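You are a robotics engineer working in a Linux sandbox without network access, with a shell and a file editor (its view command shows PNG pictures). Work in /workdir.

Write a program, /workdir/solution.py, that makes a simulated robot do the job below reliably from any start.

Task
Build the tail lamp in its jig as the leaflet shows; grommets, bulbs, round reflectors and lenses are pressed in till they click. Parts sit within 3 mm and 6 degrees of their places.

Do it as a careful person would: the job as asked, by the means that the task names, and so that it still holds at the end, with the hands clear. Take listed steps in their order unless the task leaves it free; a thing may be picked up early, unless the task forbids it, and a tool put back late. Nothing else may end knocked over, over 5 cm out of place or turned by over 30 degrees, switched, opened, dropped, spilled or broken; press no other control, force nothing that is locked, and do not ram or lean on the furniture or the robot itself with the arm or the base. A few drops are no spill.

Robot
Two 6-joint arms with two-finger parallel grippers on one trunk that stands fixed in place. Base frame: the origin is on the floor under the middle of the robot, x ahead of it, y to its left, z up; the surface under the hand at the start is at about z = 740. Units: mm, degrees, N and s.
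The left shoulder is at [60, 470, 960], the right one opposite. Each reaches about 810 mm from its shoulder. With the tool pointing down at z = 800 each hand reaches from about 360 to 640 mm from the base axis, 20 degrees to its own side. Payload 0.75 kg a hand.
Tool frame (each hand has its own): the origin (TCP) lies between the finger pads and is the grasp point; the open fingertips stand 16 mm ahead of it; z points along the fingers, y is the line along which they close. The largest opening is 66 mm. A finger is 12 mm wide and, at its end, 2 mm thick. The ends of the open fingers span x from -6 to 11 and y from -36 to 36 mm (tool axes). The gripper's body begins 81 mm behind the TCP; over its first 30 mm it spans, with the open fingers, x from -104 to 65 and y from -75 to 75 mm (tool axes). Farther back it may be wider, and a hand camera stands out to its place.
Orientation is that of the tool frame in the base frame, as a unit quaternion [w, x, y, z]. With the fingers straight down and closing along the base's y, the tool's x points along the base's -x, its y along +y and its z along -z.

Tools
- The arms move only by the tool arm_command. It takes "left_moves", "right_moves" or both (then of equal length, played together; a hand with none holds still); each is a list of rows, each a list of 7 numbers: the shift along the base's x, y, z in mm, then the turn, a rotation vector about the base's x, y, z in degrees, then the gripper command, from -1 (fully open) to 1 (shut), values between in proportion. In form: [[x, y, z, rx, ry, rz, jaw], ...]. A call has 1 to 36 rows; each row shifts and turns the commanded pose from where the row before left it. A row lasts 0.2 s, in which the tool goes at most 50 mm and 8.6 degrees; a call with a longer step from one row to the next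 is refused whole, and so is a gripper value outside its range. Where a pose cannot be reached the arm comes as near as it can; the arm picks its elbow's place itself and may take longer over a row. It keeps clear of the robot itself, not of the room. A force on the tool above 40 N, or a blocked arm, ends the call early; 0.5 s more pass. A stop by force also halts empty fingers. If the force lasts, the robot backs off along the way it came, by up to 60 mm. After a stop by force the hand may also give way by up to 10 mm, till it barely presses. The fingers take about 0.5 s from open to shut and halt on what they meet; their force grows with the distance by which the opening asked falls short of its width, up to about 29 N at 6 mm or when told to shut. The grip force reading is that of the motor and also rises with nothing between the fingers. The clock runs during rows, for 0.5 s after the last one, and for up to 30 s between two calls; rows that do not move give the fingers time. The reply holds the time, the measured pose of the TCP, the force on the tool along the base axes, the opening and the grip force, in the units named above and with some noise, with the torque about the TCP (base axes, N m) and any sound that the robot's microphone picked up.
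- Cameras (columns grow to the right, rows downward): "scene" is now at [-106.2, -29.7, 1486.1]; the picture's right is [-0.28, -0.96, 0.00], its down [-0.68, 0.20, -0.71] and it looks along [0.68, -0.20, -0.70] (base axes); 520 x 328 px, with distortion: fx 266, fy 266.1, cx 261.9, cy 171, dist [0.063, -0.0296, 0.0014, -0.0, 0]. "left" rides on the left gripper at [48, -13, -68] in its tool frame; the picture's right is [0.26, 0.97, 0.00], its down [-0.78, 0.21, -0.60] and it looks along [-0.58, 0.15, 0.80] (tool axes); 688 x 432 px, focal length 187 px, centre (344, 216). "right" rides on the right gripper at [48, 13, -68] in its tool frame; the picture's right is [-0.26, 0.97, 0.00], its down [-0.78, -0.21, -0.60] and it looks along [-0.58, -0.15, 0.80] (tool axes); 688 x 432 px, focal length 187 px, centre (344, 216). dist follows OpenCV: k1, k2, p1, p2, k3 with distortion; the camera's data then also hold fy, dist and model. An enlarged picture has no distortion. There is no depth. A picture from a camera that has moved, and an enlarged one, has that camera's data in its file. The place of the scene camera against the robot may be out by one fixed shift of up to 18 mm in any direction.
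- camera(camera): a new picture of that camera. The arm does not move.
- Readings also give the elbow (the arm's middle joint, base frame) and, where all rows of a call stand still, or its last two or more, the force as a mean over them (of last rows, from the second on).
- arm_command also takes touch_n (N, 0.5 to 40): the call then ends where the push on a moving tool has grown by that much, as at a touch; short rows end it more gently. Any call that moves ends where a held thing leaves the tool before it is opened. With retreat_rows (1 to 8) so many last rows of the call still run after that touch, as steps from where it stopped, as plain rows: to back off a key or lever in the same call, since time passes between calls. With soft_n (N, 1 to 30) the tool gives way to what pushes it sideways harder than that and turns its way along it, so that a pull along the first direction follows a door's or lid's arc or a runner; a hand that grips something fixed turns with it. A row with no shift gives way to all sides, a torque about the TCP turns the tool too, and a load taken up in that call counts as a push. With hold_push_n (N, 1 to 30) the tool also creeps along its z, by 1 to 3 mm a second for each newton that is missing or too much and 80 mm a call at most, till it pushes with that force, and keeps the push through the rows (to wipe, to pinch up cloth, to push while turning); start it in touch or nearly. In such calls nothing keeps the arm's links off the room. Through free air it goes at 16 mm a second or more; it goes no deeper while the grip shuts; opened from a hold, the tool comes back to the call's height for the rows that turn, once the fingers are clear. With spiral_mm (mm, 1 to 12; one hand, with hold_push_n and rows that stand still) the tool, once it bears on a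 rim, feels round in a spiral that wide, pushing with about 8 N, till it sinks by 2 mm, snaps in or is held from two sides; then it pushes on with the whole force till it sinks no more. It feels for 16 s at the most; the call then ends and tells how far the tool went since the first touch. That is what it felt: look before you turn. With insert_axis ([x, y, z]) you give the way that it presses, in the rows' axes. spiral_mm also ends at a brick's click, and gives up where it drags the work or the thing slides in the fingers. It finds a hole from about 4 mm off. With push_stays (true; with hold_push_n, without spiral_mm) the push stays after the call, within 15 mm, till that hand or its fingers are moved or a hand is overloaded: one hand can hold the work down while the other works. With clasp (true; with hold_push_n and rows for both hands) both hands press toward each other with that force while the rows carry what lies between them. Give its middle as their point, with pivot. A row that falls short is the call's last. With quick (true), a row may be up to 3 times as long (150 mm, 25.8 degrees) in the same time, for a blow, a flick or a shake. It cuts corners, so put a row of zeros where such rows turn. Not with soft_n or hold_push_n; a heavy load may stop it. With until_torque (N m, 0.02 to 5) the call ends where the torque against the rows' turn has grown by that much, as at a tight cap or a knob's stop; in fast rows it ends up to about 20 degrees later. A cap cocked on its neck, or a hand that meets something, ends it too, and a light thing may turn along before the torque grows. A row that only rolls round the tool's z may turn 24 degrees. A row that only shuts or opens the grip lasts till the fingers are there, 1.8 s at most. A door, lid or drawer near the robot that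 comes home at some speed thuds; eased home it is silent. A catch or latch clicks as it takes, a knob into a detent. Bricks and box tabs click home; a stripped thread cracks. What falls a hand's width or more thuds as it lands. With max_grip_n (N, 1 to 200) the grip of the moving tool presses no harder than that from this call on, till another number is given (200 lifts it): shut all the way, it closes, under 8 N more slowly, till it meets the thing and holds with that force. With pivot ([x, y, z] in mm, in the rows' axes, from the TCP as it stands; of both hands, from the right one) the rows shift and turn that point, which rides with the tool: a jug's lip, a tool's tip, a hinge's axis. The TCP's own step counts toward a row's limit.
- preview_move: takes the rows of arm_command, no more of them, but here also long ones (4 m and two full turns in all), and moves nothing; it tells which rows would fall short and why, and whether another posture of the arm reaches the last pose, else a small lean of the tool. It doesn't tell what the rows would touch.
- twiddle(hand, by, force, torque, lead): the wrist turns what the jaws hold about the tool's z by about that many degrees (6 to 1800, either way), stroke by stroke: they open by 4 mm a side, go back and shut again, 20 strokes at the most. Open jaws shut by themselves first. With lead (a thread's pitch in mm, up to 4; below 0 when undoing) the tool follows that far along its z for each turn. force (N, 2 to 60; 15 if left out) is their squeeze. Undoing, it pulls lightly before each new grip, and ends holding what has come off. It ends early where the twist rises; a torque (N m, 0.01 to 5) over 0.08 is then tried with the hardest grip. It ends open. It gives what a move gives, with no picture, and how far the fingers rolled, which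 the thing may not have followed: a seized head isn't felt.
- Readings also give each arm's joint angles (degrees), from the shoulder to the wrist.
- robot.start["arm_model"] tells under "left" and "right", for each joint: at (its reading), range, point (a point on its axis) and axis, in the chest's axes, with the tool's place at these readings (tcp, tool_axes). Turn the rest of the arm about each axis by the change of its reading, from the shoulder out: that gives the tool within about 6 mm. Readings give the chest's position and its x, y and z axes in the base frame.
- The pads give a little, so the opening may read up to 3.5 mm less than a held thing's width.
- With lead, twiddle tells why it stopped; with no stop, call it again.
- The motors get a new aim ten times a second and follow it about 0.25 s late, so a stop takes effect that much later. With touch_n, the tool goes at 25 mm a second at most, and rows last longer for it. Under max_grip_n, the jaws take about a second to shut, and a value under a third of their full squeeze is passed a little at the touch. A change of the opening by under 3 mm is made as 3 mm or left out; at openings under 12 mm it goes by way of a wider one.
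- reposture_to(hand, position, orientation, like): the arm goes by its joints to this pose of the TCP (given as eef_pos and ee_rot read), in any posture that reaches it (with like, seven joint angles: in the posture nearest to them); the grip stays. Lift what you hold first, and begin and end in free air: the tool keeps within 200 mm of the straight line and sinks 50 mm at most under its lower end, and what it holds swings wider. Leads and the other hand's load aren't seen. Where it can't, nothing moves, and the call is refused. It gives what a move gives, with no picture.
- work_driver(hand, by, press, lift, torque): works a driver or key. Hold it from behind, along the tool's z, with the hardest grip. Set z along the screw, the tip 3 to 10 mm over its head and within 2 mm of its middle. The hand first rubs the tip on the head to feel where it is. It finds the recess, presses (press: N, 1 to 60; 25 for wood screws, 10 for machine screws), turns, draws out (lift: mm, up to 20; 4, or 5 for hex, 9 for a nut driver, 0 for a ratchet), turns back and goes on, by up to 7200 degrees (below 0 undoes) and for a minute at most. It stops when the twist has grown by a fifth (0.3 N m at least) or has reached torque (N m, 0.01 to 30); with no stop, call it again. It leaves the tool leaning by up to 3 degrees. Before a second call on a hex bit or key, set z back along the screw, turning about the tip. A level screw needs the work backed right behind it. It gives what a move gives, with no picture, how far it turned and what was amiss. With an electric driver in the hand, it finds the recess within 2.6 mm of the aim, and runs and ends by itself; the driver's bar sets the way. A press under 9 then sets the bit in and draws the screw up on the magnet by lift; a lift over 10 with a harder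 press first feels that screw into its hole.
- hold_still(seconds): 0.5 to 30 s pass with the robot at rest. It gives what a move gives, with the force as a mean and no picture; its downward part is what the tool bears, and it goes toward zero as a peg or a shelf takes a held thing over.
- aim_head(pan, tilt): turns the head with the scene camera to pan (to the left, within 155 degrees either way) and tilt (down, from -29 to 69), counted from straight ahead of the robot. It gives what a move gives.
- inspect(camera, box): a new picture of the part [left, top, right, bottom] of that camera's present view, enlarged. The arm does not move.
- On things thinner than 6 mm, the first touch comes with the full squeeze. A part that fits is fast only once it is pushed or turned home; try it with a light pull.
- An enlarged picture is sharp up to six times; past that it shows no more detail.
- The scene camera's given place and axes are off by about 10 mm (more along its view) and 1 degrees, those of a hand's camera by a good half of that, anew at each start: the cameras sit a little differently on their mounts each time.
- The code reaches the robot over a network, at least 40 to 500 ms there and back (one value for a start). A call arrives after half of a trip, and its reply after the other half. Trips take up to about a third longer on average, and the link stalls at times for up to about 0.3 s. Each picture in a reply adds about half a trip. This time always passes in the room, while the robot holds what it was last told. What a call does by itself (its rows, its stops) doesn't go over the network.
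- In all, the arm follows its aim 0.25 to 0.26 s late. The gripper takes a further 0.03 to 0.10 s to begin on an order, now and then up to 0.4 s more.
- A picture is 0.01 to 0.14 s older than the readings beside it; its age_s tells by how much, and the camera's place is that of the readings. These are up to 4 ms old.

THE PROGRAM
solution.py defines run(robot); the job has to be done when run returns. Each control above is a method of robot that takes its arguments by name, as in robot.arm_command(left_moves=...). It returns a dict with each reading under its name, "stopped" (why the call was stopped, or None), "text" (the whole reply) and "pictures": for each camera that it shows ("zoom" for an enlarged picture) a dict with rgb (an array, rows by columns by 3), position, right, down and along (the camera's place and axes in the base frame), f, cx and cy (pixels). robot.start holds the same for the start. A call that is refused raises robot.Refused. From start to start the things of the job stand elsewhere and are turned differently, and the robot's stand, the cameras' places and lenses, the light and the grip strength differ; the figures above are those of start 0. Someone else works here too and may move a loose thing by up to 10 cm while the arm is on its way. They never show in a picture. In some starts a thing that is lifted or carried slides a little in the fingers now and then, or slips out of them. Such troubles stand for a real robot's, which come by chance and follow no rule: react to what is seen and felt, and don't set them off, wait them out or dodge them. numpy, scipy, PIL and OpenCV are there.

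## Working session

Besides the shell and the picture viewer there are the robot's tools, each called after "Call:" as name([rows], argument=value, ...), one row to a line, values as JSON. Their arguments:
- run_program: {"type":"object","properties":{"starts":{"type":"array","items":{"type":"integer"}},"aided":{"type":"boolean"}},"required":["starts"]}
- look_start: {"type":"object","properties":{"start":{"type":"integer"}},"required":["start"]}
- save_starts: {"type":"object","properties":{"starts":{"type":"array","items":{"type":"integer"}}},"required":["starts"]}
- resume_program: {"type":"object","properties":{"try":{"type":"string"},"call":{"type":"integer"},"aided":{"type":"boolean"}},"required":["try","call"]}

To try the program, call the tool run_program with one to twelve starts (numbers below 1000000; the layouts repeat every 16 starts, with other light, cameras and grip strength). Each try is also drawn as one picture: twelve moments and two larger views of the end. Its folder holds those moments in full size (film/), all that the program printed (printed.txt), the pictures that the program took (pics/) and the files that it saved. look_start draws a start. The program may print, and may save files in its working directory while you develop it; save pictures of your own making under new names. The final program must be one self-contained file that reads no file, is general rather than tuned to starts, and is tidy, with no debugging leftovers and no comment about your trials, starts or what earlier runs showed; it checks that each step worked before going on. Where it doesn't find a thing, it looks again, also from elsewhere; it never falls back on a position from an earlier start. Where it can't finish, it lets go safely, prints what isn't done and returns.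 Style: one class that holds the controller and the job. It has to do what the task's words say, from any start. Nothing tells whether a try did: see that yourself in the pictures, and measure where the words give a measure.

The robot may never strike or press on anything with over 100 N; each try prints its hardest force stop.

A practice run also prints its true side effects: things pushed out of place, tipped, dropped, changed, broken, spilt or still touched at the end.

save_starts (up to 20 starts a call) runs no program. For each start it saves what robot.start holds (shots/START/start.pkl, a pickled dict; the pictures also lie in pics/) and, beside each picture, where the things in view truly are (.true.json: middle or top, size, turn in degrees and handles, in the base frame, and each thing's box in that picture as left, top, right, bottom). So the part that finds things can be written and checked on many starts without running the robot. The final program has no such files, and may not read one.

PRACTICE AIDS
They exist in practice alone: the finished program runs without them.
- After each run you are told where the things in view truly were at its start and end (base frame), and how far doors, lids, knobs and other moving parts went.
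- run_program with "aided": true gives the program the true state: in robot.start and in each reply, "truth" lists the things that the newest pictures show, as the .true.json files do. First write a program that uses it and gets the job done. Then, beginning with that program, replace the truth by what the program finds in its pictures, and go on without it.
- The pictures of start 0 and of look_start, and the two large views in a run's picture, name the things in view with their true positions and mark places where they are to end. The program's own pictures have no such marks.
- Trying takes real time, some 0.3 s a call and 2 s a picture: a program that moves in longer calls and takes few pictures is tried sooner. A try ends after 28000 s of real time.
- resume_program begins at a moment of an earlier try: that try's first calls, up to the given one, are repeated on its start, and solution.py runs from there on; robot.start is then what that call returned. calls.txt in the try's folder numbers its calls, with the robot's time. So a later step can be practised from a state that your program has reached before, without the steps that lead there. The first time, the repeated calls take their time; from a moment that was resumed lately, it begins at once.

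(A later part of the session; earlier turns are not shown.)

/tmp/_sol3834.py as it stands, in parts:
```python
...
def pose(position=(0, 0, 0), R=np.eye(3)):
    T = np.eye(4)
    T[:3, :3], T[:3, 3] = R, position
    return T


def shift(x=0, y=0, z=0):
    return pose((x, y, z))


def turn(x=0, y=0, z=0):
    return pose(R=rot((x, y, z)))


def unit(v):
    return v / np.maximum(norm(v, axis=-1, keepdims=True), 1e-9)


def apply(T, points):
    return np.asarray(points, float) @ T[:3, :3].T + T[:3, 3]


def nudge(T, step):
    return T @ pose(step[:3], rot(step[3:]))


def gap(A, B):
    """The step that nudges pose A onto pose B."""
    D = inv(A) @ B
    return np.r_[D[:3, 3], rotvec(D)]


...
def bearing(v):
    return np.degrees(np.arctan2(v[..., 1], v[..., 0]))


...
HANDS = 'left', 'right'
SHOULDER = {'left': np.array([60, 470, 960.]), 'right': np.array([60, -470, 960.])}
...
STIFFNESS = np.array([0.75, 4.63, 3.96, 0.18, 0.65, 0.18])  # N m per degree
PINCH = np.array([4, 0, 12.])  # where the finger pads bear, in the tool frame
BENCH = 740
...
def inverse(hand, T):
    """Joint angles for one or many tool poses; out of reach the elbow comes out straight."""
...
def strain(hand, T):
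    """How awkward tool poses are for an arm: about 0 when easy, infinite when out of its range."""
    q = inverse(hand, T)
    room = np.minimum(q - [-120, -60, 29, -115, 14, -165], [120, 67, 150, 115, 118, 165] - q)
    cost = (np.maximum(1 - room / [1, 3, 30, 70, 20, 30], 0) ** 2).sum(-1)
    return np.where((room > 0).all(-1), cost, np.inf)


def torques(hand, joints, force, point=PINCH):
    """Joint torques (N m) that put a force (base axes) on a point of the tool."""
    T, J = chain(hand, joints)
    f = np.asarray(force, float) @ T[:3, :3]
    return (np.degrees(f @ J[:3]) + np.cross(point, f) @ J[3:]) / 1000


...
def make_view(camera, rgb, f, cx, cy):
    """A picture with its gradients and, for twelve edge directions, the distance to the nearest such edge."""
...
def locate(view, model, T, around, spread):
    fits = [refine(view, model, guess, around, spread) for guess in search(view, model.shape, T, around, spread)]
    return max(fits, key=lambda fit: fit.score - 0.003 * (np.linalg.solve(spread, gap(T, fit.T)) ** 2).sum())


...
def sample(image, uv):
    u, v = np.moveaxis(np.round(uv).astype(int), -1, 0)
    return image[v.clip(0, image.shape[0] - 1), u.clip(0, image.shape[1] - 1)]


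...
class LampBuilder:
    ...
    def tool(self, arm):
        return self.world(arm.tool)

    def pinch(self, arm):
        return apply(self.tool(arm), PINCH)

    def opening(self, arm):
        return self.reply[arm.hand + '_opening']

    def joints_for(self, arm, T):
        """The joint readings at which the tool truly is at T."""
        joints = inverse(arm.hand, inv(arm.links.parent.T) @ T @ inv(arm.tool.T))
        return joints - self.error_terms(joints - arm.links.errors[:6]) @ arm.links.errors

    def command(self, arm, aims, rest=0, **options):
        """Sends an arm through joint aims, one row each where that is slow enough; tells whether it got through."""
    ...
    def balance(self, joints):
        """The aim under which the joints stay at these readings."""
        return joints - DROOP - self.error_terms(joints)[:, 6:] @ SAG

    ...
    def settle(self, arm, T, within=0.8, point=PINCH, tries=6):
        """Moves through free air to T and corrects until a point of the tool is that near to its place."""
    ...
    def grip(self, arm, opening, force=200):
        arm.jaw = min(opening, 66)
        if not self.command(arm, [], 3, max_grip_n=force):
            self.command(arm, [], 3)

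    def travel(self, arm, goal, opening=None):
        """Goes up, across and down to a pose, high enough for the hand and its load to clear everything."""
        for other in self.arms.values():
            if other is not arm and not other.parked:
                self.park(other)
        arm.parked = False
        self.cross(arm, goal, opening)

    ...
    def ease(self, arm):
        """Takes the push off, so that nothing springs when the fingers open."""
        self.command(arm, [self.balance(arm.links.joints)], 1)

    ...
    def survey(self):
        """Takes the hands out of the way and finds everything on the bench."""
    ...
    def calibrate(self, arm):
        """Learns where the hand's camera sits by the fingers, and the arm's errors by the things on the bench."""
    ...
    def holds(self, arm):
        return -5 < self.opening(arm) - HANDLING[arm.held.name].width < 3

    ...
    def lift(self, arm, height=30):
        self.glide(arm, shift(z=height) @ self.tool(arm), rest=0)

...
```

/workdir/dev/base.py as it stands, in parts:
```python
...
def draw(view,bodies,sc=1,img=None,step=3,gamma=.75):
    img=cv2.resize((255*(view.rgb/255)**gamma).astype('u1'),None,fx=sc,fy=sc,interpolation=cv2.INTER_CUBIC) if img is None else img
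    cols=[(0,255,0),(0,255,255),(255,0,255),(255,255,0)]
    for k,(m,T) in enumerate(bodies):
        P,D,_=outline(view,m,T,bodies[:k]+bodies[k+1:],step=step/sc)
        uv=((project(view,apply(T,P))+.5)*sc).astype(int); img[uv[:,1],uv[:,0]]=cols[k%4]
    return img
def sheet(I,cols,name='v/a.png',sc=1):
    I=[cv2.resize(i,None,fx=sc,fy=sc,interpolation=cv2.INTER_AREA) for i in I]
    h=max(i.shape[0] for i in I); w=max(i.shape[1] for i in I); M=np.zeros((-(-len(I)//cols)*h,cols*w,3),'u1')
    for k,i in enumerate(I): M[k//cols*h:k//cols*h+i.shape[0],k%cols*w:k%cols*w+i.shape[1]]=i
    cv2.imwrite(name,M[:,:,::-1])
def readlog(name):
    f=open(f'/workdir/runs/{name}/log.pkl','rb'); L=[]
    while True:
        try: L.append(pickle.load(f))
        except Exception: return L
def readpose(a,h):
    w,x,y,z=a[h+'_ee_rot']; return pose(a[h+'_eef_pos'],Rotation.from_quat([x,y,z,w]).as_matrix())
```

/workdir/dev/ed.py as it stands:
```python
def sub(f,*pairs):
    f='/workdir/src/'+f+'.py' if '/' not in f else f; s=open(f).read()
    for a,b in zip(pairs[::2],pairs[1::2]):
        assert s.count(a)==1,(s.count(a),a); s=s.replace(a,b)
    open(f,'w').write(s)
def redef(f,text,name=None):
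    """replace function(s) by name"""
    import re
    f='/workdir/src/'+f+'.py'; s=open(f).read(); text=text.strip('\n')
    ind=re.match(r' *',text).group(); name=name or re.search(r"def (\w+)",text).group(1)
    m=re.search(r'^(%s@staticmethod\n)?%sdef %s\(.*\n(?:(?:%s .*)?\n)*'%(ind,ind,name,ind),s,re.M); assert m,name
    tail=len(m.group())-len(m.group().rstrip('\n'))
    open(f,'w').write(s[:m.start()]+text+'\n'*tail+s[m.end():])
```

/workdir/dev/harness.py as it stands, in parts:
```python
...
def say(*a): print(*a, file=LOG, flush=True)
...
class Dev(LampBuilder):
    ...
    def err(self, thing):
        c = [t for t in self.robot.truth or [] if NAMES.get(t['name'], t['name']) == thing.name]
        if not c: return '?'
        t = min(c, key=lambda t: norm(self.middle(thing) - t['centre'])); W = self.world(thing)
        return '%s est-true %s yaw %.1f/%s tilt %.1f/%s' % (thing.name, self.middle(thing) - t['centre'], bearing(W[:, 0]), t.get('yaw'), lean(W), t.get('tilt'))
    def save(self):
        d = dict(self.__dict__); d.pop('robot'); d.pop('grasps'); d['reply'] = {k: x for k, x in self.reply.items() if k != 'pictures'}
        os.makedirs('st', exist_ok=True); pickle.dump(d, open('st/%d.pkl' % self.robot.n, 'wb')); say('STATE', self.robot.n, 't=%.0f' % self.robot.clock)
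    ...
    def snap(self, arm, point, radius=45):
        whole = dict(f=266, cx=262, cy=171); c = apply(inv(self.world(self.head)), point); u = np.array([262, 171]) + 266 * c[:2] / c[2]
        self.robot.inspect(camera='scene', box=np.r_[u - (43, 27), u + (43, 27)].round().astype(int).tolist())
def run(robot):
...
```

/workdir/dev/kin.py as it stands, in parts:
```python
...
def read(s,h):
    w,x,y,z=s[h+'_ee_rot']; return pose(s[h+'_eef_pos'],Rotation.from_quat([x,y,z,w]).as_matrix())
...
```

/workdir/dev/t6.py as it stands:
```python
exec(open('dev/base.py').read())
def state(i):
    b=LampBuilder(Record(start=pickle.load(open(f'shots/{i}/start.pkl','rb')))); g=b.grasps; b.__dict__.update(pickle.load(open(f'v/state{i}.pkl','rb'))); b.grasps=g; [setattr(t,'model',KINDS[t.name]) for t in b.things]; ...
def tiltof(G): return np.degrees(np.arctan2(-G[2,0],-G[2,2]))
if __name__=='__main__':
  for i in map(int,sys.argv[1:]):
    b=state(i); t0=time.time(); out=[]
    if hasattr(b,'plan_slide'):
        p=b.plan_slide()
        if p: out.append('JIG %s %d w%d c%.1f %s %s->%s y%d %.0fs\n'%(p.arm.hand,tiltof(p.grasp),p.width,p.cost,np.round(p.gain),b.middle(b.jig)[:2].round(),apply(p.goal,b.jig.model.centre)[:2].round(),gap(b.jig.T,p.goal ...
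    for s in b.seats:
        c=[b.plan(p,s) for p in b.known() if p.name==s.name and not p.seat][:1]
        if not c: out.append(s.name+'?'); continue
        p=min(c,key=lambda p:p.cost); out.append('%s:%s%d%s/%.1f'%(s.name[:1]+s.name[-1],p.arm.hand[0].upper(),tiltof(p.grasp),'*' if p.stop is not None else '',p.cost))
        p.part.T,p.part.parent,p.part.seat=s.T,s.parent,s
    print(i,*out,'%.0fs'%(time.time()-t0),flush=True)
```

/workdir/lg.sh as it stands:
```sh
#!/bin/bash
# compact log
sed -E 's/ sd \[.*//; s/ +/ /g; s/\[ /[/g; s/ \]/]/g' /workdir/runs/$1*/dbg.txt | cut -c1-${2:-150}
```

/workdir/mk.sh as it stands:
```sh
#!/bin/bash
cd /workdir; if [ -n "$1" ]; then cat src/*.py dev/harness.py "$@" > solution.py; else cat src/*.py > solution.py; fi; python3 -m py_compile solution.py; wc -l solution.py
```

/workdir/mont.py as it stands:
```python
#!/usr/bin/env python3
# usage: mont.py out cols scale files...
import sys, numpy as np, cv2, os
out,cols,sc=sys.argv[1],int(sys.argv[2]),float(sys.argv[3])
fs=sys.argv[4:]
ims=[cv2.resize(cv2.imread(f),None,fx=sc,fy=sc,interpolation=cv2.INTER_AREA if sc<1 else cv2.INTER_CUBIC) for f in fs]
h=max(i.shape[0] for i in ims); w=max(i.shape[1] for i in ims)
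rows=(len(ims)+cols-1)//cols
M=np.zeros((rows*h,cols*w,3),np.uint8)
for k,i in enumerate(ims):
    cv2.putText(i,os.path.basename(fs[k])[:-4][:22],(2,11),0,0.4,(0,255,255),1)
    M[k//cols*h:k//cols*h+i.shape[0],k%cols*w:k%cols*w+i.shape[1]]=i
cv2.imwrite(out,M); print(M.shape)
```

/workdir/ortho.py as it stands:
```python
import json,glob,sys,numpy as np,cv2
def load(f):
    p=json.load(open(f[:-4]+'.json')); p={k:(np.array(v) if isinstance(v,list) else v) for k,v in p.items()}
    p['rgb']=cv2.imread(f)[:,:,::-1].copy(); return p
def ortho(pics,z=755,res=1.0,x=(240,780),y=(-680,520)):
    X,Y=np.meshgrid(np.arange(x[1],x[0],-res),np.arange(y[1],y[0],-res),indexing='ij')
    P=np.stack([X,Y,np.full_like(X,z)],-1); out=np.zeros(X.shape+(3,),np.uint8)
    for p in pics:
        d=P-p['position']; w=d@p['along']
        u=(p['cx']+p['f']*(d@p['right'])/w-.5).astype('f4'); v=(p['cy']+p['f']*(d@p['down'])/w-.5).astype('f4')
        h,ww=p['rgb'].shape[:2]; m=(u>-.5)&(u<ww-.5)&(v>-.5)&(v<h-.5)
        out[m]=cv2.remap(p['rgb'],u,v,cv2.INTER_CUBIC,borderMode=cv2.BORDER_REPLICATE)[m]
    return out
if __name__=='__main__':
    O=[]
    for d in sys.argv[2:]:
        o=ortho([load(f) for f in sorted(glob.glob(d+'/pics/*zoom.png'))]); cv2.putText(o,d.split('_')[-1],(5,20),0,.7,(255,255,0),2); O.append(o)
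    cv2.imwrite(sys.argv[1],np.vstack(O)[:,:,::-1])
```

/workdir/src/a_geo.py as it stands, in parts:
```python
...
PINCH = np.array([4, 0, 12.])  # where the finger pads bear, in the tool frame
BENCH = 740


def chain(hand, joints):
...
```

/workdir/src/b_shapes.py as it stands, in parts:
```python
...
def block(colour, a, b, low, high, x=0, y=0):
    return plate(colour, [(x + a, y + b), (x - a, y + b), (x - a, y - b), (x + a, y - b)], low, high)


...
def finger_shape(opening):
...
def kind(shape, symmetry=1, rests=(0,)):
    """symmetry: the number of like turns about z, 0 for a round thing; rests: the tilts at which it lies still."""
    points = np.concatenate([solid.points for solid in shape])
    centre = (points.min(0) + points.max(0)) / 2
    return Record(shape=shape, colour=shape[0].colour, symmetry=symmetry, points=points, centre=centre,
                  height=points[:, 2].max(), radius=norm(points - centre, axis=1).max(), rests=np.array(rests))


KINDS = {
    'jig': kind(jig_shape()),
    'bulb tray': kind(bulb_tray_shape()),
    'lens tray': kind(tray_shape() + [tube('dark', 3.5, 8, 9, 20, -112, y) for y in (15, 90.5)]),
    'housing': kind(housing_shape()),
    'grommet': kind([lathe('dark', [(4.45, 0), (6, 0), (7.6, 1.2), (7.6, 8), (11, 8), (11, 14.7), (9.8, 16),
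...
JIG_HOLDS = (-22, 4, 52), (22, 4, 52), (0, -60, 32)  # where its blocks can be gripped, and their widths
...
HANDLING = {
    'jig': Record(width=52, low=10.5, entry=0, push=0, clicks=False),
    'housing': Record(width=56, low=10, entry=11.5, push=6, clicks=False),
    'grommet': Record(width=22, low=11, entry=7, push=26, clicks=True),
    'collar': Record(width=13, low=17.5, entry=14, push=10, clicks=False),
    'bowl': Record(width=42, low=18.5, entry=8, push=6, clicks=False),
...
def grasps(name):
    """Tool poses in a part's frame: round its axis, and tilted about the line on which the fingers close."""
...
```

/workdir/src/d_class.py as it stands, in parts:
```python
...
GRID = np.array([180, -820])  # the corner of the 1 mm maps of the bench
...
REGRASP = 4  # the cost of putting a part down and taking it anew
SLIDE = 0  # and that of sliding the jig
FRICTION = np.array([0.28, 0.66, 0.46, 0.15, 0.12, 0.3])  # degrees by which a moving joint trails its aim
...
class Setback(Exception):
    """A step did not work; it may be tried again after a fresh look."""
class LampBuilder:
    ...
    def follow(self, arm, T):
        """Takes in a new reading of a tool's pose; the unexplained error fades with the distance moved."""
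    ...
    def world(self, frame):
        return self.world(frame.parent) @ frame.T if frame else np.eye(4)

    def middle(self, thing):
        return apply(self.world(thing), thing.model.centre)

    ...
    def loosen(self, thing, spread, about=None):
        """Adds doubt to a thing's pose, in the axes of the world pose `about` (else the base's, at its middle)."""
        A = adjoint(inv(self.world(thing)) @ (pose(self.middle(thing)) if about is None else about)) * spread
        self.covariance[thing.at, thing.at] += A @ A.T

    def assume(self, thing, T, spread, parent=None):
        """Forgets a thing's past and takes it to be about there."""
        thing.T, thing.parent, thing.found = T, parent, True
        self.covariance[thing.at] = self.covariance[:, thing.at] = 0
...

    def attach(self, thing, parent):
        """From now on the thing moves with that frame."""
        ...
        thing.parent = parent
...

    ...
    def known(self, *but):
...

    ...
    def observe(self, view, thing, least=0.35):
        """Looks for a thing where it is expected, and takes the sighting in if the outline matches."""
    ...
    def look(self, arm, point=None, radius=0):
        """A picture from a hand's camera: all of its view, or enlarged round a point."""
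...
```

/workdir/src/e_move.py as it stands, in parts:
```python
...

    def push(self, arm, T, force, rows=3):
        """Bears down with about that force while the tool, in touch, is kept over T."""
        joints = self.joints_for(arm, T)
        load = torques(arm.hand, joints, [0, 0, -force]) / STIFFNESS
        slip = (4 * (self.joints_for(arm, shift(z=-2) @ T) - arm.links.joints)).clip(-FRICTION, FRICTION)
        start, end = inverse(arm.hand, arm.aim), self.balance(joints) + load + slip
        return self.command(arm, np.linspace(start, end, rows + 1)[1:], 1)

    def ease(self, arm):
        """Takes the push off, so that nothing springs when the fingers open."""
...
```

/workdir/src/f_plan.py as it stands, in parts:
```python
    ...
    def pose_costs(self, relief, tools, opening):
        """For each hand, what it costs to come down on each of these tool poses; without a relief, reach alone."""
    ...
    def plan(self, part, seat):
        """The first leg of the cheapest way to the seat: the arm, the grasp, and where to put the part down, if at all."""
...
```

```bash
cd /workdir && cat > /tmp/e.py <<'E'
exec(open('dev/ed.py').read())
redef('f_plan','''
    def stretch(self, W):
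        """For poses W of the jig: how far the arms that have the parts on their side must stretch and tilt to fit them."""
        total = 0
        for seat in self.seats:
            side = sum(self.middle(part)[1] for part in self.known() if part.name == seat.name)
            away = (W @ seat.T)[:, :2, 3] - SHOULDER['left' if side > 0 else 'right'][:2]
            long = KINDS[seat.name].radius > 40
            setback = np.arange(-130, 131, 10)[:, None]
            span = norm(away - setback[..., None] * (W[:, :2, 0] if long else unit(away)), axis=2)
            cost = ((span - 540).clip(0) / 35) ** 3 + (setback / 100) ** 2
            total += cost.min(0) * (4 if seat.parent is self.jig else 1)
        return total
''','reach_cost')
redef('f_plan','''
    def plan_slide(self):
        """Where to slide the jig so that both arms reach it well, and by which grasp; None if it may stay."""
        start, relief = self.world(self.jig), self.relief(self.jig)
        room = cv2.distanceTransform(((relief[0] < BENCH + 3) & (self.bench > 0)).astype('u1'), cv2.DIST_L2, 3).T
        low, high = self.jig.model.points.min(0), self.jig.model.points.max(0)
        sole = np.mgrid[low[0]:high[0]:24j, low[1]:high[1]:14j, :1].reshape(3, -1).T

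        def moved(x, y, yaw):
            return shift(x, y) @ start @ turn(z=yaw)

        def clearance(step):
            return sample(room, apply(moved(*step), sole)[:, :2] - GRID).min()

        steps = np.mgrid[-160:21:10, -100:151:10, -28:29:4].reshape(3, -1).T
        gains = (self.stretch(start[None]) - self.stretch(np.array([moved(*step) for step in steps]))
                 - norm(steps / (50, 50, 10), axis=1))
        least = min(clearance((0, 0, 0)) - 1, 12)
        best = next((k for k in np.argsort(-gains)[:(gains > SLIDE).sum()]
                     if all(clearance(share * steps[k]) > least for share in (1, 0.75, 0.5, 0.25))), None)
        if best is None:
            return None
        goal = moved(*steps[best])
        G = np.array([shift(x, y) @ grasp for x, y, _ in JIG_HOLDS for grasp in self.grasps['jig']])
        costs = (self.pose_costs(relief, start @ G, 66) + self.pose_costs(relief, goal @ G, 66)
                 + abs(G[:, 1, 3]) / 30 * (1 + abs(gap(start, goal)[[0, 5]]) @ (0.05, 0.2)))
        hand, grasp = np.unravel_index(costs.argmin(), costs.shape)
        return Record(arm=self.arms[HANDS[hand]], grasp=G[grasp], goal=goal, cost=costs.min(), gain=self.stretch(np.array([start,goal])),
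                      width=JIG_HOLDS[grasp * len(JIG_HOLDS) // len(G)][2])
''')
E
python3 /tmp/e.py; python3 dev/t6.py 0 1 2 3 4 5 6 7 > /tmp/a.txt 2>&1 & cd /workdir; python3 dev/t6.py 8 9 10 11 12 13 14 15 > /tmp/b.txt 2>&1; wait; cat /tmp/a.txt /tmp/b.txt | sed -E 's/ [a-z]{2}:[LR]-?[0-9]+\/[01]\.[0-9]//g'
```

```text
0 JIG right 0 w52 c0.2 [216.  51.] [ 422. -130.]->[412. -80.] y0 1s
 hg:L-180/inf cr:L-180/inf rr:L-180/inf rs:L37/3.0 3s
1 JIG right -30 w32 c2.6 [401.  33.] [580. -30.]->[460. -30.] y0 0s
 gt:L-180/inf cr:R37/5.2 bl:L-180/inf bl:L-180/inf ab:R-22/3.5 rr:L-180/inf as:L-180/inf 5s
2 JIG right 0 w52 c0.3 [46. 28.] [420. -86.]->[411. -66.] y4 1s
 rr:L-30/3.6 2s
3 JIG right -15 w52 c0.3 [48. 31.] [480. -30.]->[460. -31.] y4 0s
 gt:R0*/4.7 cr:R37/4.1 wb:R52*/7.1 ab:R90*/11.4 rr:L-180/inf as:L0*/4.0 5s
4 JIG left -30 w52 c2.8 [223.  10.] [571. -12.]->[408. -20.] y-20 0s
 hg:L-180/inf cr:L-180/inf bl:L-180/inf bl:L-180/inf rr:L-180/inf rr:L-180/inf 6s
5 JIG left -22 w52 c1.2 [43.  5.] [511.  30.]->[402.  20.] y-4 0s
 grommet? bl:R29/2.1 wb:L-180/inf 3s
6 JIG right -15 w52 c0.2 [48.  4.] [480. -30.]->[340. -30.] y0 0s
 gt:L-180/inf 2s
7 JIG right -7 w52 c1.1 [170.   5.] [515. -67.]->[406.   3.] y-7 0s
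 2s
8 JIG right 0 w52 c1.0 [277.  28.] [ 428. -162.]->[391. -72.] y16 0s
 white bulb? rr:L-30/2.1 2s
9 JIG right -15 w52 c1.1 [82.  9.] [500. -48.]->[389. -28.] y-4 0s
 ab:R52/8.1 rr:L-30/2.4 4s
10 JIG right -7 w52 c0.3 [30. 12.] [437. -50.]->[407. -10.] y0 0s
 gt:R-7*/4.9 cr:R29/2.0 bl:R-30/2.5 wb:R-44*/7.2 ab:R-44*/6.9 5s
11 JIG right -30 w52 c1.2 [116.  34.] [544. -31.]->[503.  19.] y3 0s
 hg:L37/2.7 gt:R29/2.0 bl:R37/3.1 bl:R-30/2.9 wb:R-44*/8.0 ab:R37/4.7 rr:L-180/inf as:L-180/inf 3s
12 JIG right 7 w52 c0.9 [335.   7.] [453. -97.]->[407.  -7.] y-20 0s
 cr:L-180/inf bl:R-82*/6.4 4s
13 JIG right -15 w52 c1.2 [293.   6.] [525. -84.]->[417.   5.] y-12 0s
 grommet? ab:R-44*/7.3 rr:L-180/inf 3s
14 JIG right 7 w52 c0.8 [417.  46.] [ 490. -106.]->[447. -66.] y-15 0s
 hg:L37/2.2 gt:R37/3.0 wb:R-44*/9.2 rr:L-15*/4.3 rs:L-30/2.1 as:L-7*/5.3 5s
15 JIG right 7 w52 c0.9 [453.  14.] [ 507. -111.]->[416. -21.] y-7 0s
 gt:R37/4.0 cr:L-180/inf wb:R105*/17.3 ab:R52/7.5 as:L-180/inf 5s
```

```bash
cd /workdir && cat > /tmp/e.py <<'E'
exec(open('dev/ed.py').read())
redef('e_move','''
    def push(self, arm, T, force, rows=3):
        """Pushes with about that force (a vector) while the tool, in touch, is kept at T."""
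        joints = self.joints_for(arm, T)
        load = torques(arm.hand, joints, force) / STIFFNESS
        slip = (4 * (self.joints_for(arm, pose(2 * unit(force)) @ T) - arm.links.joints)).clip(-FRICTION, FRICTION)
        start, end = inverse(arm.hand, arm.aim), self.balance(joints) + load + slip
        return self.command(arm, np.linspace(start, end, rows + 1)[1:], 1)
''')
sub('a_geo',"BENCH = 740\n","BENCH = 740\nUP = np.array([0, 0, 1.])\n")
sub('d_class',"SLIDE = 0 ","SLIDE = 8 ")
redef('g_job','''
    def reach_for(self, arm, thing, grasp, width):
        """Comes down on a thing till the open fingers stand round it."""

        def above(height):
            T = self.world(thing) @ grasp
            return pose(height * unit(UP - T[2, 1] * T[:3, 1])) @ T

        top = apply(self.world(thing), thing.model.points)[:, 2].max() - apply(above(0), PINCH)[2]
        self.travel(arm, above(top + 28), 66)
        self.loosen(thing, [0.5, 0.5, 0, 0, 0, 0.5])
        if not self.observe(self.look(arm, self.middle(thing), thing.model.radius + 8), thing):
            raise Setback(f'the {thing.name} is not where it was seen')
        arm.jaw = min(width + 9, 66)
        self.settle(arm, above(top + 9), 1.5, tries=3)
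        self.settle(arm, above(0), 1.2, tries=3)

    def take(self, arm, part, grasp):
        """Grips a part and checks by their opening that the fingers have it."""
        self.reach_for(arm, part, grasp, HANDLING[part.name].width)
        self.grip(arm, 0, 8 if part.name == 'grommet' else 200)
        arm.held = part
        self.attach(part, arm.tool)
        if not self.holds(arm):
            raise Setback(f'the fingers did not close on the {part.name}')
        self.loosen(part, [0.7, 1.5, 0.5, 3, 2, 3], self.tool(arm) @ pose(PINCH))

    def slide_jig(self, plan):
        """Grips the jig, bears half of its weight and draws it over the bench, as hard as it takes."""
        arm, pull = plan.arm, 6
        self.reach_for(arm, self.jig, plan.grasp, plan.width)
        self.grip(arm, 0)
        if abs(self.opening(arm) - plan.width) > 5:
            raise Setback('the fingers did not close on the jig')
        grasp = inv(self.world(self.jig)) @ self.tool(arm)

        def place():
            heading = turn(z=bearing(self.tool(arm)[:, 1]) - bearing(grasp[:, 1]))
            return shift(*(self.pinch(arm) - apply(heading @ grasp, PINCH))[:2], BENCH) @ heading

        for _ in range(40):
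            before = place()
            step = gap(before, plan.goal)
            left = norm(step * (1, 1, 0, 0, 0, 2))
            say('haul', self.robot.n, step[[0,1,5]], pull, self.pinch(arm)[2], gap(before @ grasp, self.tool(arm))[3:], self.reply[arm.hand + '_ft_force'], self.opening(arm))
            if left < 8 or abs(self.opening(arm) - plan.width) > 5:
                break
            force = pull * before[:3, :3] @ step[:3] / left + 15 * UP
            if not self.push(arm, nudge(before, step * min(1, 12 / left)) @ grasp, force):
                break
            pull = np.clip(pull + 2 - norm(gap(before, place())) / 5, 0, 26)
        self.assume(self.jig, place(), [6, 6, 0.2, 0.05, 0.05, 4])
        self.ease(arm)
        self.grip(arm, plan.width + 14)
        self.lift(arm, 80)
        self.observe(self.look(arm), self.jig)
''','take')
E
python3 /tmp/e.py; cat > dev/x5.py <<'E'
def main(r):
    b=Dev(r); b.survey(); b.save()
    for h in HANDS: b.calibrate(b.arms[h])
    b.save(); p=b.plan_slide(); say(p.arm.hand,p.cost,p.gain,gap(b.world(b.jig),p.goal)); b.slide_jig(p); say(b.err(b.jig)); b.save()
    if p.width==32:
        arm=b.arms['right']
        for az,t,roll in ((90,60,0),(90,80,90),(180,70,0)):
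            T=pose([450,-100,1000])@turn(z=az)@turn(y=180-t)@turn(z=roll); say(strain('right',T))
            if np.isfinite(strain('right',T)):
                b.travel(arm,T,40); b.snap(arm,apply(T,[-15,0,-60]))
    import resource; say(resource.getrusage(0))
E
sed -i 's/u - (43, 27), u + (43, 27)/u - (70, 44), u + (70, 44)/' dev/harness.py; ./mk.sh dev/x5.py
```

```text
1458 solution.py
```

Call:
run_program(starts=[1,14], aided=true)

```text
start 1: the program ran to its end; ended at 146 s after 68 calls; force stops 0; side effects: none; picture: runs/020_start1/film.png
truly, at the start (base frame, mm): lamp jig middle [580.0, -30.0, 756.0], turned -90.0 degrees; lamp housing middle [628.0, 277.0, 764.0], turned -88.0 degrees; reflector bowl middle [512.0, -459.0, 762.0], turned -104.0 degrees; reflector bowl middle [720.0, -263.0, 757.0], turned -156.0 degrees; reflector bowl middle [728.0, -379.0, 758.0], turned -160.0 degrees; reflector bowl middle [650.0, -489.0, 753.0], turned -179.0 degrees; steel collar middle [433.0, -276.0, 761.0], turned 147.0 degrees; steel collar middle [548.0, -268.0, 761.0], turned -103.0 degrees; steel collar middle [456.0, -464.0, 761.0], turned -157.0 degrees; amber bulb middle [421.0, -446.0, 770.0], turned -97.0 degrees; white bulb middle [619.0, -273.0, 770.0], turned 76.0 degrees; white bulb middle [497.0, -294.0, 770.0], turned -38.0 degrees; amber bulb middle [633.0, -435.0, 770.0], turned -36.0 degrees; amber lens middle [521.0, 193.0, 767.0], turned -88.0 degrees; red lens middle [517.0, 323.0, 767.0], turned -88.0 degrees; amber lens middle [436.0, 190.0, 767.0], turned -88.0 degrees
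truly, at the end (base frame, mm): lamp jig middle [460.0, -29.0, 756.0], turned -89.0 degrees; lamp housing middle [628.0, 277.0, 764.0], turned -88.0 degrees; reflector bowl middle [512.0, -459.0, 762.0], turned -104.0 degrees; reflector bowl middle [720.0, -263.0, 757.0], turned -156.0 degrees; reflector bowl middle [728.0, -379.0, 758.0], turned -160.0 degrees; reflector bowl middle [650.0, -489.0, 753.0], turned -179.0 degrees; steel collar middle [433.0, -276.0, 761.0], turned 147.0 degrees; steel collar middle [548.0, -268.0, 761.0], turned -103.0 degrees; steel collar middle [456.0, -464.0, 761.0], turned -157.0 degrees; amber bulb middle [421.0, -446.0, 770.0], turned -97.0 degrees; white bulb middle [619.0, -273.0, 770.0], turned 76.0 degrees; white bulb middle [497.0, -294.0, 770.0], turned -38.0 degrees; amber bulb middle [633.0, -435.0, 770.0], turned -36.0 degrees; amber lens middle [521.0, 194.0, 767.0], turned -88.0 degrees; red lens middle [517.0, 324.0, 767.0], turned -88.0 degrees; amber lens middle [436.0, 191.0, 767.0], turned -88.0 degrees

start 14: the program ran to its end; ended at 109 s after 51 calls; force stops 0; side effects: none; picture: runs/020_start14/film.png
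truly, at the start (base frame, mm): lamp jig middle [490.0, -106.0, 756.0], turned 13.0 degrees; lamp housing middle [596.0, 168.0, 764.0], turned -91.0 degrees; reflector bowl middle [605.0, -322.0, 762.0], turned -90.0 degrees; reflector bowl middle [605.0, -394.0, 762.0], turned -90.0 degrees; reflector bowl middle [582.0, -474.0, 762.0], turned -84.0 degrees; reflector bowl middle [623.0, -625.0, 753.0], turned 123.0 degrees; steel collar middle [503.0, -438.0, 761.0], turned -144.0 degrees; steel collar middle [454.0, -384.0, 761.0], turned 149.0 degrees; steel collar middle [338.0, -379.0, 752.0], turned 68.0 degrees; amber bulb middle [443.0, -297.0, 770.0], turned -50.0 degrees; white bulb middle [664.0, -434.0, 761.0], turned 44.0 degrees; white bulb middle [500.0, -351.0, 770.0], turned 169.0 degrees; amber bulb middle [555.0, -615.0, 761.0], turned -2.0 degrees; amber lens middle [484.0, 90.0, 767.0], turned -91.0 degrees; red lens middle [453.0, 264.0, 767.0], turned 174.0 degrees; amber lens middle [399.0, 92.0, 767.0], turned -91.0 degrees
truly, at the end (base frame, mm): lamp jig middle [459.0, -64.0, 756.0], turned 0.0 degrees; lamp housing middle [596.0, 168.0, 764.0], turned -91.0 degrees; reflector bowl middle [605.0, -322.0, 762.0], turned -90.0 degrees; reflector bowl middle [605.0, -394.0, 762.0], turned -90.0 degrees; reflector bowl middle [582.0, -474.0, 762.0], turned -84.0 degrees; steel collar middle [503.0, -438.0, 761.0], turned -144.0 degrees; steel collar middle [454.0, -384.0, 761.0], turned 149.0 degrees; steel collar middle [338.0, -379.0, 752.0], turned 68.0 degrees; amber bulb middle [443.0, -297.0, 770.0], turned -50.0 degrees; white bulb middle [664.0, -434.0, 761.0], turned 44.0 degrees; white bulb middle [500.0, -351.0, 770.0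], turned 169.0 degrees; amber bulb middle [555.0, -615.0, 761.0], turned -2.0 degrees; amber lens middle [484.0, 90.0, 767.0], turned -91.0 degrees; red lens middle [453.0, 264.0, 767.0], turned 174.0 degrees; amber lens middle [399.0, 92.0, 767.0], turned -91.0 degrees; round reflector middle [470.0, 332.0, 749.0], turned -88.0 degrees
```

```bash
cd /workdir && ./lg.sh 020_start1/ 170 | grep -v see; ./lg.sh 020_start14 170 | grep -v see; ls runs/020_start1/film runs/020_start1/pics | tr '\n' ' '
```

```text
survey 11 missing []
STATE 11 t=9
STATE 36 t=88
right 0.6958964323937664 [417.6 53.8] [-20.2 45.8 0. -0. 0. -16.]
haul 42 [-20.1 45.9 -16.] 6 755.2633037885914 [-0. -0. 0.] [-0.6, 0.5, 0.2] 51.9
haul 43 [-17.3 33.7 -13.2] 5.4893765812457325 755.6342277570471 [-0.7 0.4 0.1] [-1.0, -12.3, -9.1] 51.9
haul 44 [-12.5 20.9 -10.1] 4.711496748579368 755.7212901115887 [-1.1 0.3 0.1] [-0.3, -13.2, -9.6] 51.9
haul 45 [-9.4 11.6 -7.] 4.711573322848453 755.9793876705338 [-0.7 0. 0.1] [-2.1, -14.6, -8.6] 51.9
haul 46 [-4.1 1.9 -3.4] 4.4036479570329305 755.8277061973205 [-0.6 0.3 0.1] [-2.4, -13.8, -10.1] 51.9
haul 47 [-1.2 -1.7 -1.4] 5.423119094450034 755.8552460523756 [-0.3 -0.3 0.] [-1.8, -12.1, -11.5] 51.9
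jig est-true [-2.4 -2.1 -0.2] yaw -0.6/0.0 tilt 0.0/0
STATE 51 t=109
resource.struct_rusage(ru_utime=37.721608, ru_stime=0.311337, ru_maxrss=265368, ru_ixrss=0, ru_idrss=0, ru_isrss=0, ru_minflt=51740, ru_majflt=45, ru_nswap=0, ru_inblock=
runs/020_start1/film: 00_0s.png 01_11s.png 02_48s.png 03_64s.png 04_75s.png 05_83s.png 06_97s.png 07_103s.png 08_114s.png 09_128s.png 10_135s.png 11_146s.png  runs/020_start1/pics: 000_left.json 000_left.png 000_right.json 000_right.png 000_scene.json 000_scene.png 005_zoom.json 005_zoom.png 006_zoom.json 006_zoom.png 007_zoom.json 007_zoom.png 008_zoom.json 008_zoom.png 009_zoom.json 009_zoom.png 011_zoom.json 011_zoom.png 012_zoom.json 012_zoom.png 013_zoom.json 013_zoom.png 016_zoom.json 016_zoom.png 017_left.json 017_left.png 019_zoom.json 019_zoom.png 020_left.json 020_left.png 023_left.json 023_left.png 025_left.json 025_left.png 028_left.json 028_left.png 032_zoom.json 032_zoom.png 033_right.json 033_right.png 036_zoom.json 036_zoom.png 037_right.json 037_right.png 040_right.json 040_right.png 042_right.json 042_right.png 045_right.json 045_right.png 048_zoom.json 048_zoom.png 079_right.json 079_right.png 082_zoom.json 082_zoom.png 085_zoom.json 085_zoom.png sed: can't read /workdir/runs/020_start1/*/dbg.txt: No such file or directory
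```

View /workdir/runs/020_start1/film.png

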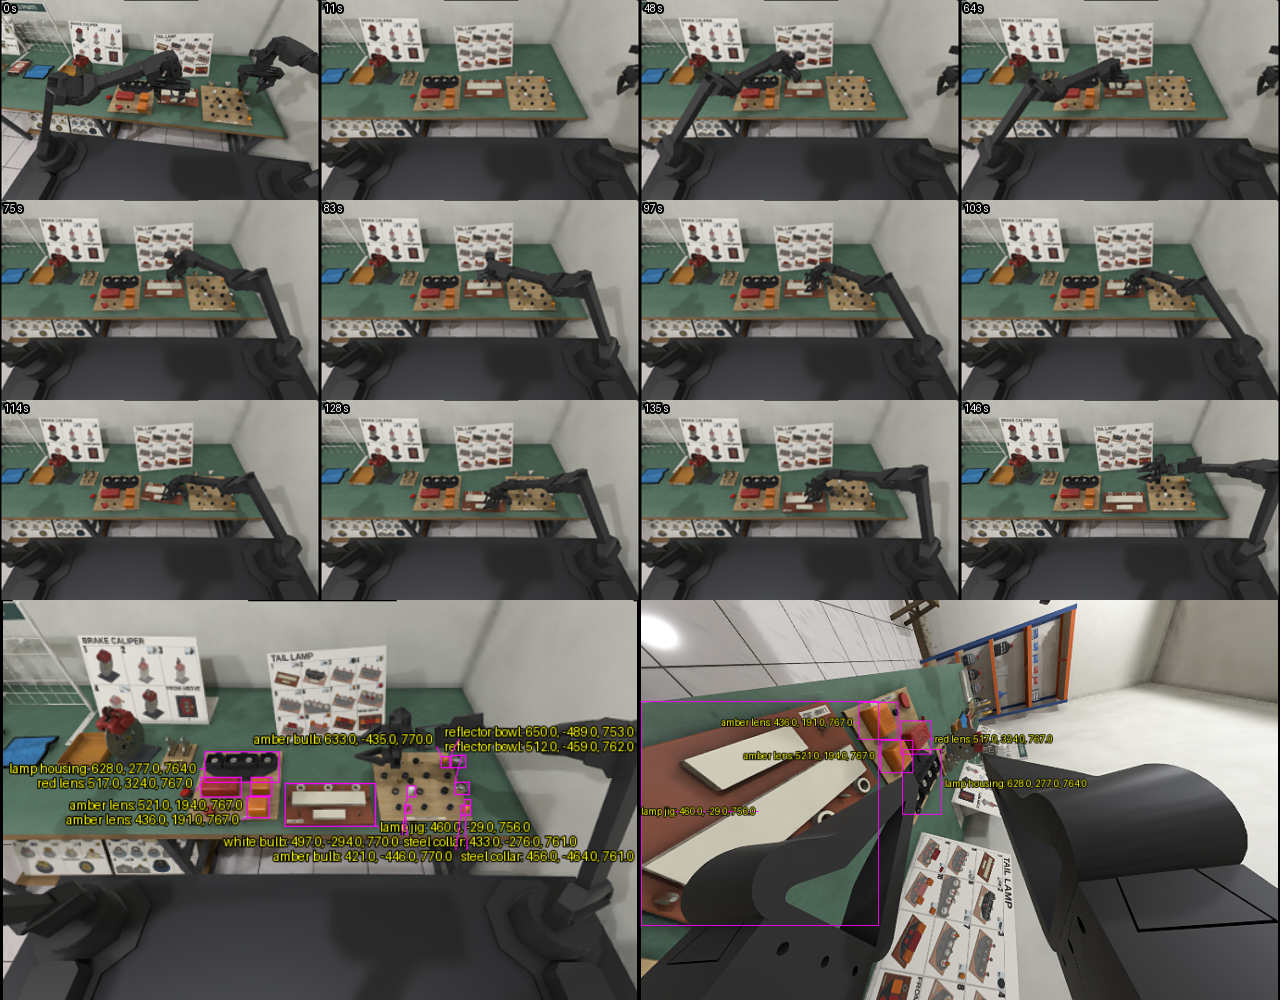

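```bash
cd /workdir && cat > lg.sh <<'E'
#!/bin/bash
# compact log: lg.sh RUN START [width]
sed -E 's/ sd \[.*//; s/ +/ /g; s/\[ /[/g; s/ \]/]/g; s/([0-9]\.[0-9]{2})[0-9]+/\1/g' /workdir/runs/$1_start$2/dbg.txt | cut -c1-${3:-150}
E
./lg.sh 020 1 | grep haul; ./mont.py v/a.png 2 1.5 runs/020_start1/pics/08[25]_zoom.png
```

```text
haul 44 [0.3 -119.3 4.2] 6 757.44 [-0. -0. -0.] [9.9, 5.3, 0.3] 32.0
haul 45 [5.1 -113.3 6.4] 6.73 758.39 [2.1 4.4 1.3] [29.9, 8.1, -17.3] 32.3
haul 46 [10.8 -106.7 8.8] 7.38 758.62 [2.7 4.7 1.8] [25.1, 5.5, -18.0] 32.6
haul 47 [15.5 -99. 10.8] 7.86 758.49 [3. 4.3 1.9] [27.2, 1.9, -12.3] 32.6
haul 48 [18.7 -91. 12.2] 8.31 758.74 [3.1 3.7 1.9] [27.1, 7.7, -15.8] 32.6
haul 49 [20.6 -82.4 13.4] 8.65 758.91 [3.1 3.3 2.] [26.1, 5.7, -15.5] 32.6
haul 50 [21.8 -72.7 14.4] 8.78 758.70 [3. 3. 1.9] [24.6, 4.7, -16.2] 32.6
haul 51 [22. -64.6 15.] 9.19 758.80 [2.8 2.8 1.7] [24.2, 5.3, -16.5] 32.6
haul 52 [20.9 -55.5 14.9] 9.36 758.94 [2.7 2.6 1.7] [22.5, 4.8, -15.6] 32.3
haul 53 [19.2 -46.6 14.6] 9.53 758.92 [2.7 2.7 1.6] [21.1, 4.3, -16.3] 32.3
haul 54 [17.1 -36. 14.1] 9.35 758.94 [2.6 2.5 1.6] [16.6, 2.1, -14.1] 32.3
haul 55 [14.8 -28.5 12.7] 9.72 759.06 [2.3 2.1 1.4] [18.2, 6.9, -16.2] 32.0
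haul 56 [12.2 -22.7 11.2] 10.40 759.26 [2. 2.2 1.2] [18.3, 7.4, -16.9] 32.0
haul 57 [9.8 -17. 9.6] 11.11 759.23 [1.8 2.1 1.1] [17.8, 6.0, -16.4] 32.0
haul 58 [8. -11.6 7.7] 11.88 759.40 [1.8 1.9 1.1] [16.4, 5.8, -16.8] 32.0
haul 59 [5.8 -5.7 5.4] 12.51 759.70 [1.9 1.9 1.1] [16.3, 8.8, -16.7] 32.0
haul 60 [3.3 -0.1 2.5] 13.13 759.99 [1.9 1.8 1.1] [10.2, 9.9, -15.1] 32.3
(490, 1560, 3)
```

View /workdir/v/a.png

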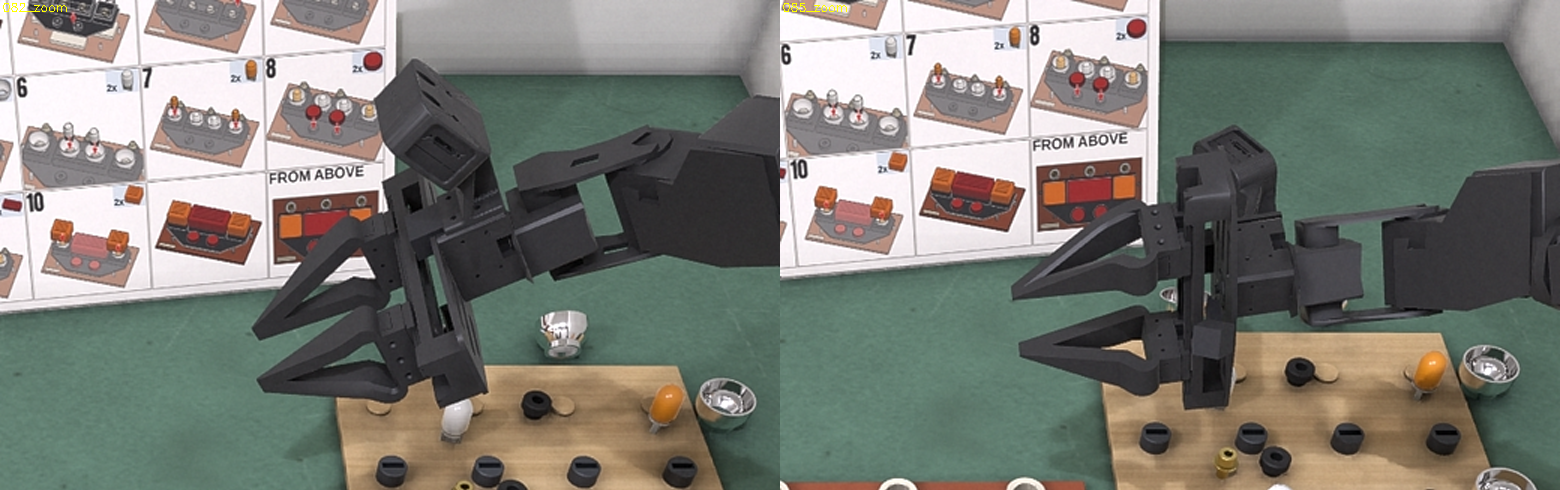

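```bash
cd /workdir && cat > dev/t16.py <<'E'
exec(open('dev/base.py').read())
L=readlog('020_start1'); st=sorted(glob.glob('runs/020_start1/st/*'),key=lambda f:int(f.split('/')[-1][:-4]))[-1]
b=LampBuilder.__new__(LampBuilder); b.__dict__.update(pickle.load(open(st,'rb'))); arm=b.arms['right']; I=[]
idx=[i for i,(n,k,a) in enumerate(L) if n=='inspect'][-2:]
for i,f in zip(idx,('082','085')):
    b.follow(arm,readpose(L[i-1][2],'right')); p=load(f'runs/020_start1/pics/{f}_zoom.png'); v=make_view(b.head,p['rgb'],p['f'],p['cx'],p['cy'])
    T=inv(b.world(b.head))@b.tool(arm)
    fit=locate(v,kind(finger_shape(40)[:2]),T,lambda _:[],np.diag([3,3,3,.3,.3,.3])); print(gap(T,fit.T),fit.score); T=fit.T
    B=[(finger_shape(40),T),([block(None,17,75,-106,-81,-13)],T),([block(None,21,21,-23,0)],T@shift(-85.5,0,-104.6)@turn(y=25)),([block(None,8,8,-19,-3)],T@arm.camera.T),([block(None,18,18,-200,-106,0)],T)]
    im=None
    for x in B: im=draw(v,[x],sc=2.4,img=im,step=1.5,gamma=.55)
    I.append(im[60:720,330:1130])
sheet(I,2)
E
python3 dev/t16.py
```

```text
[-0.28  2.12 -1.74  0.08  0.15 -0.09] 0.8194138179832647
[ 2.25  0.76 -1.6   0.21  0.09  0.26] 0.8889203939427452
```

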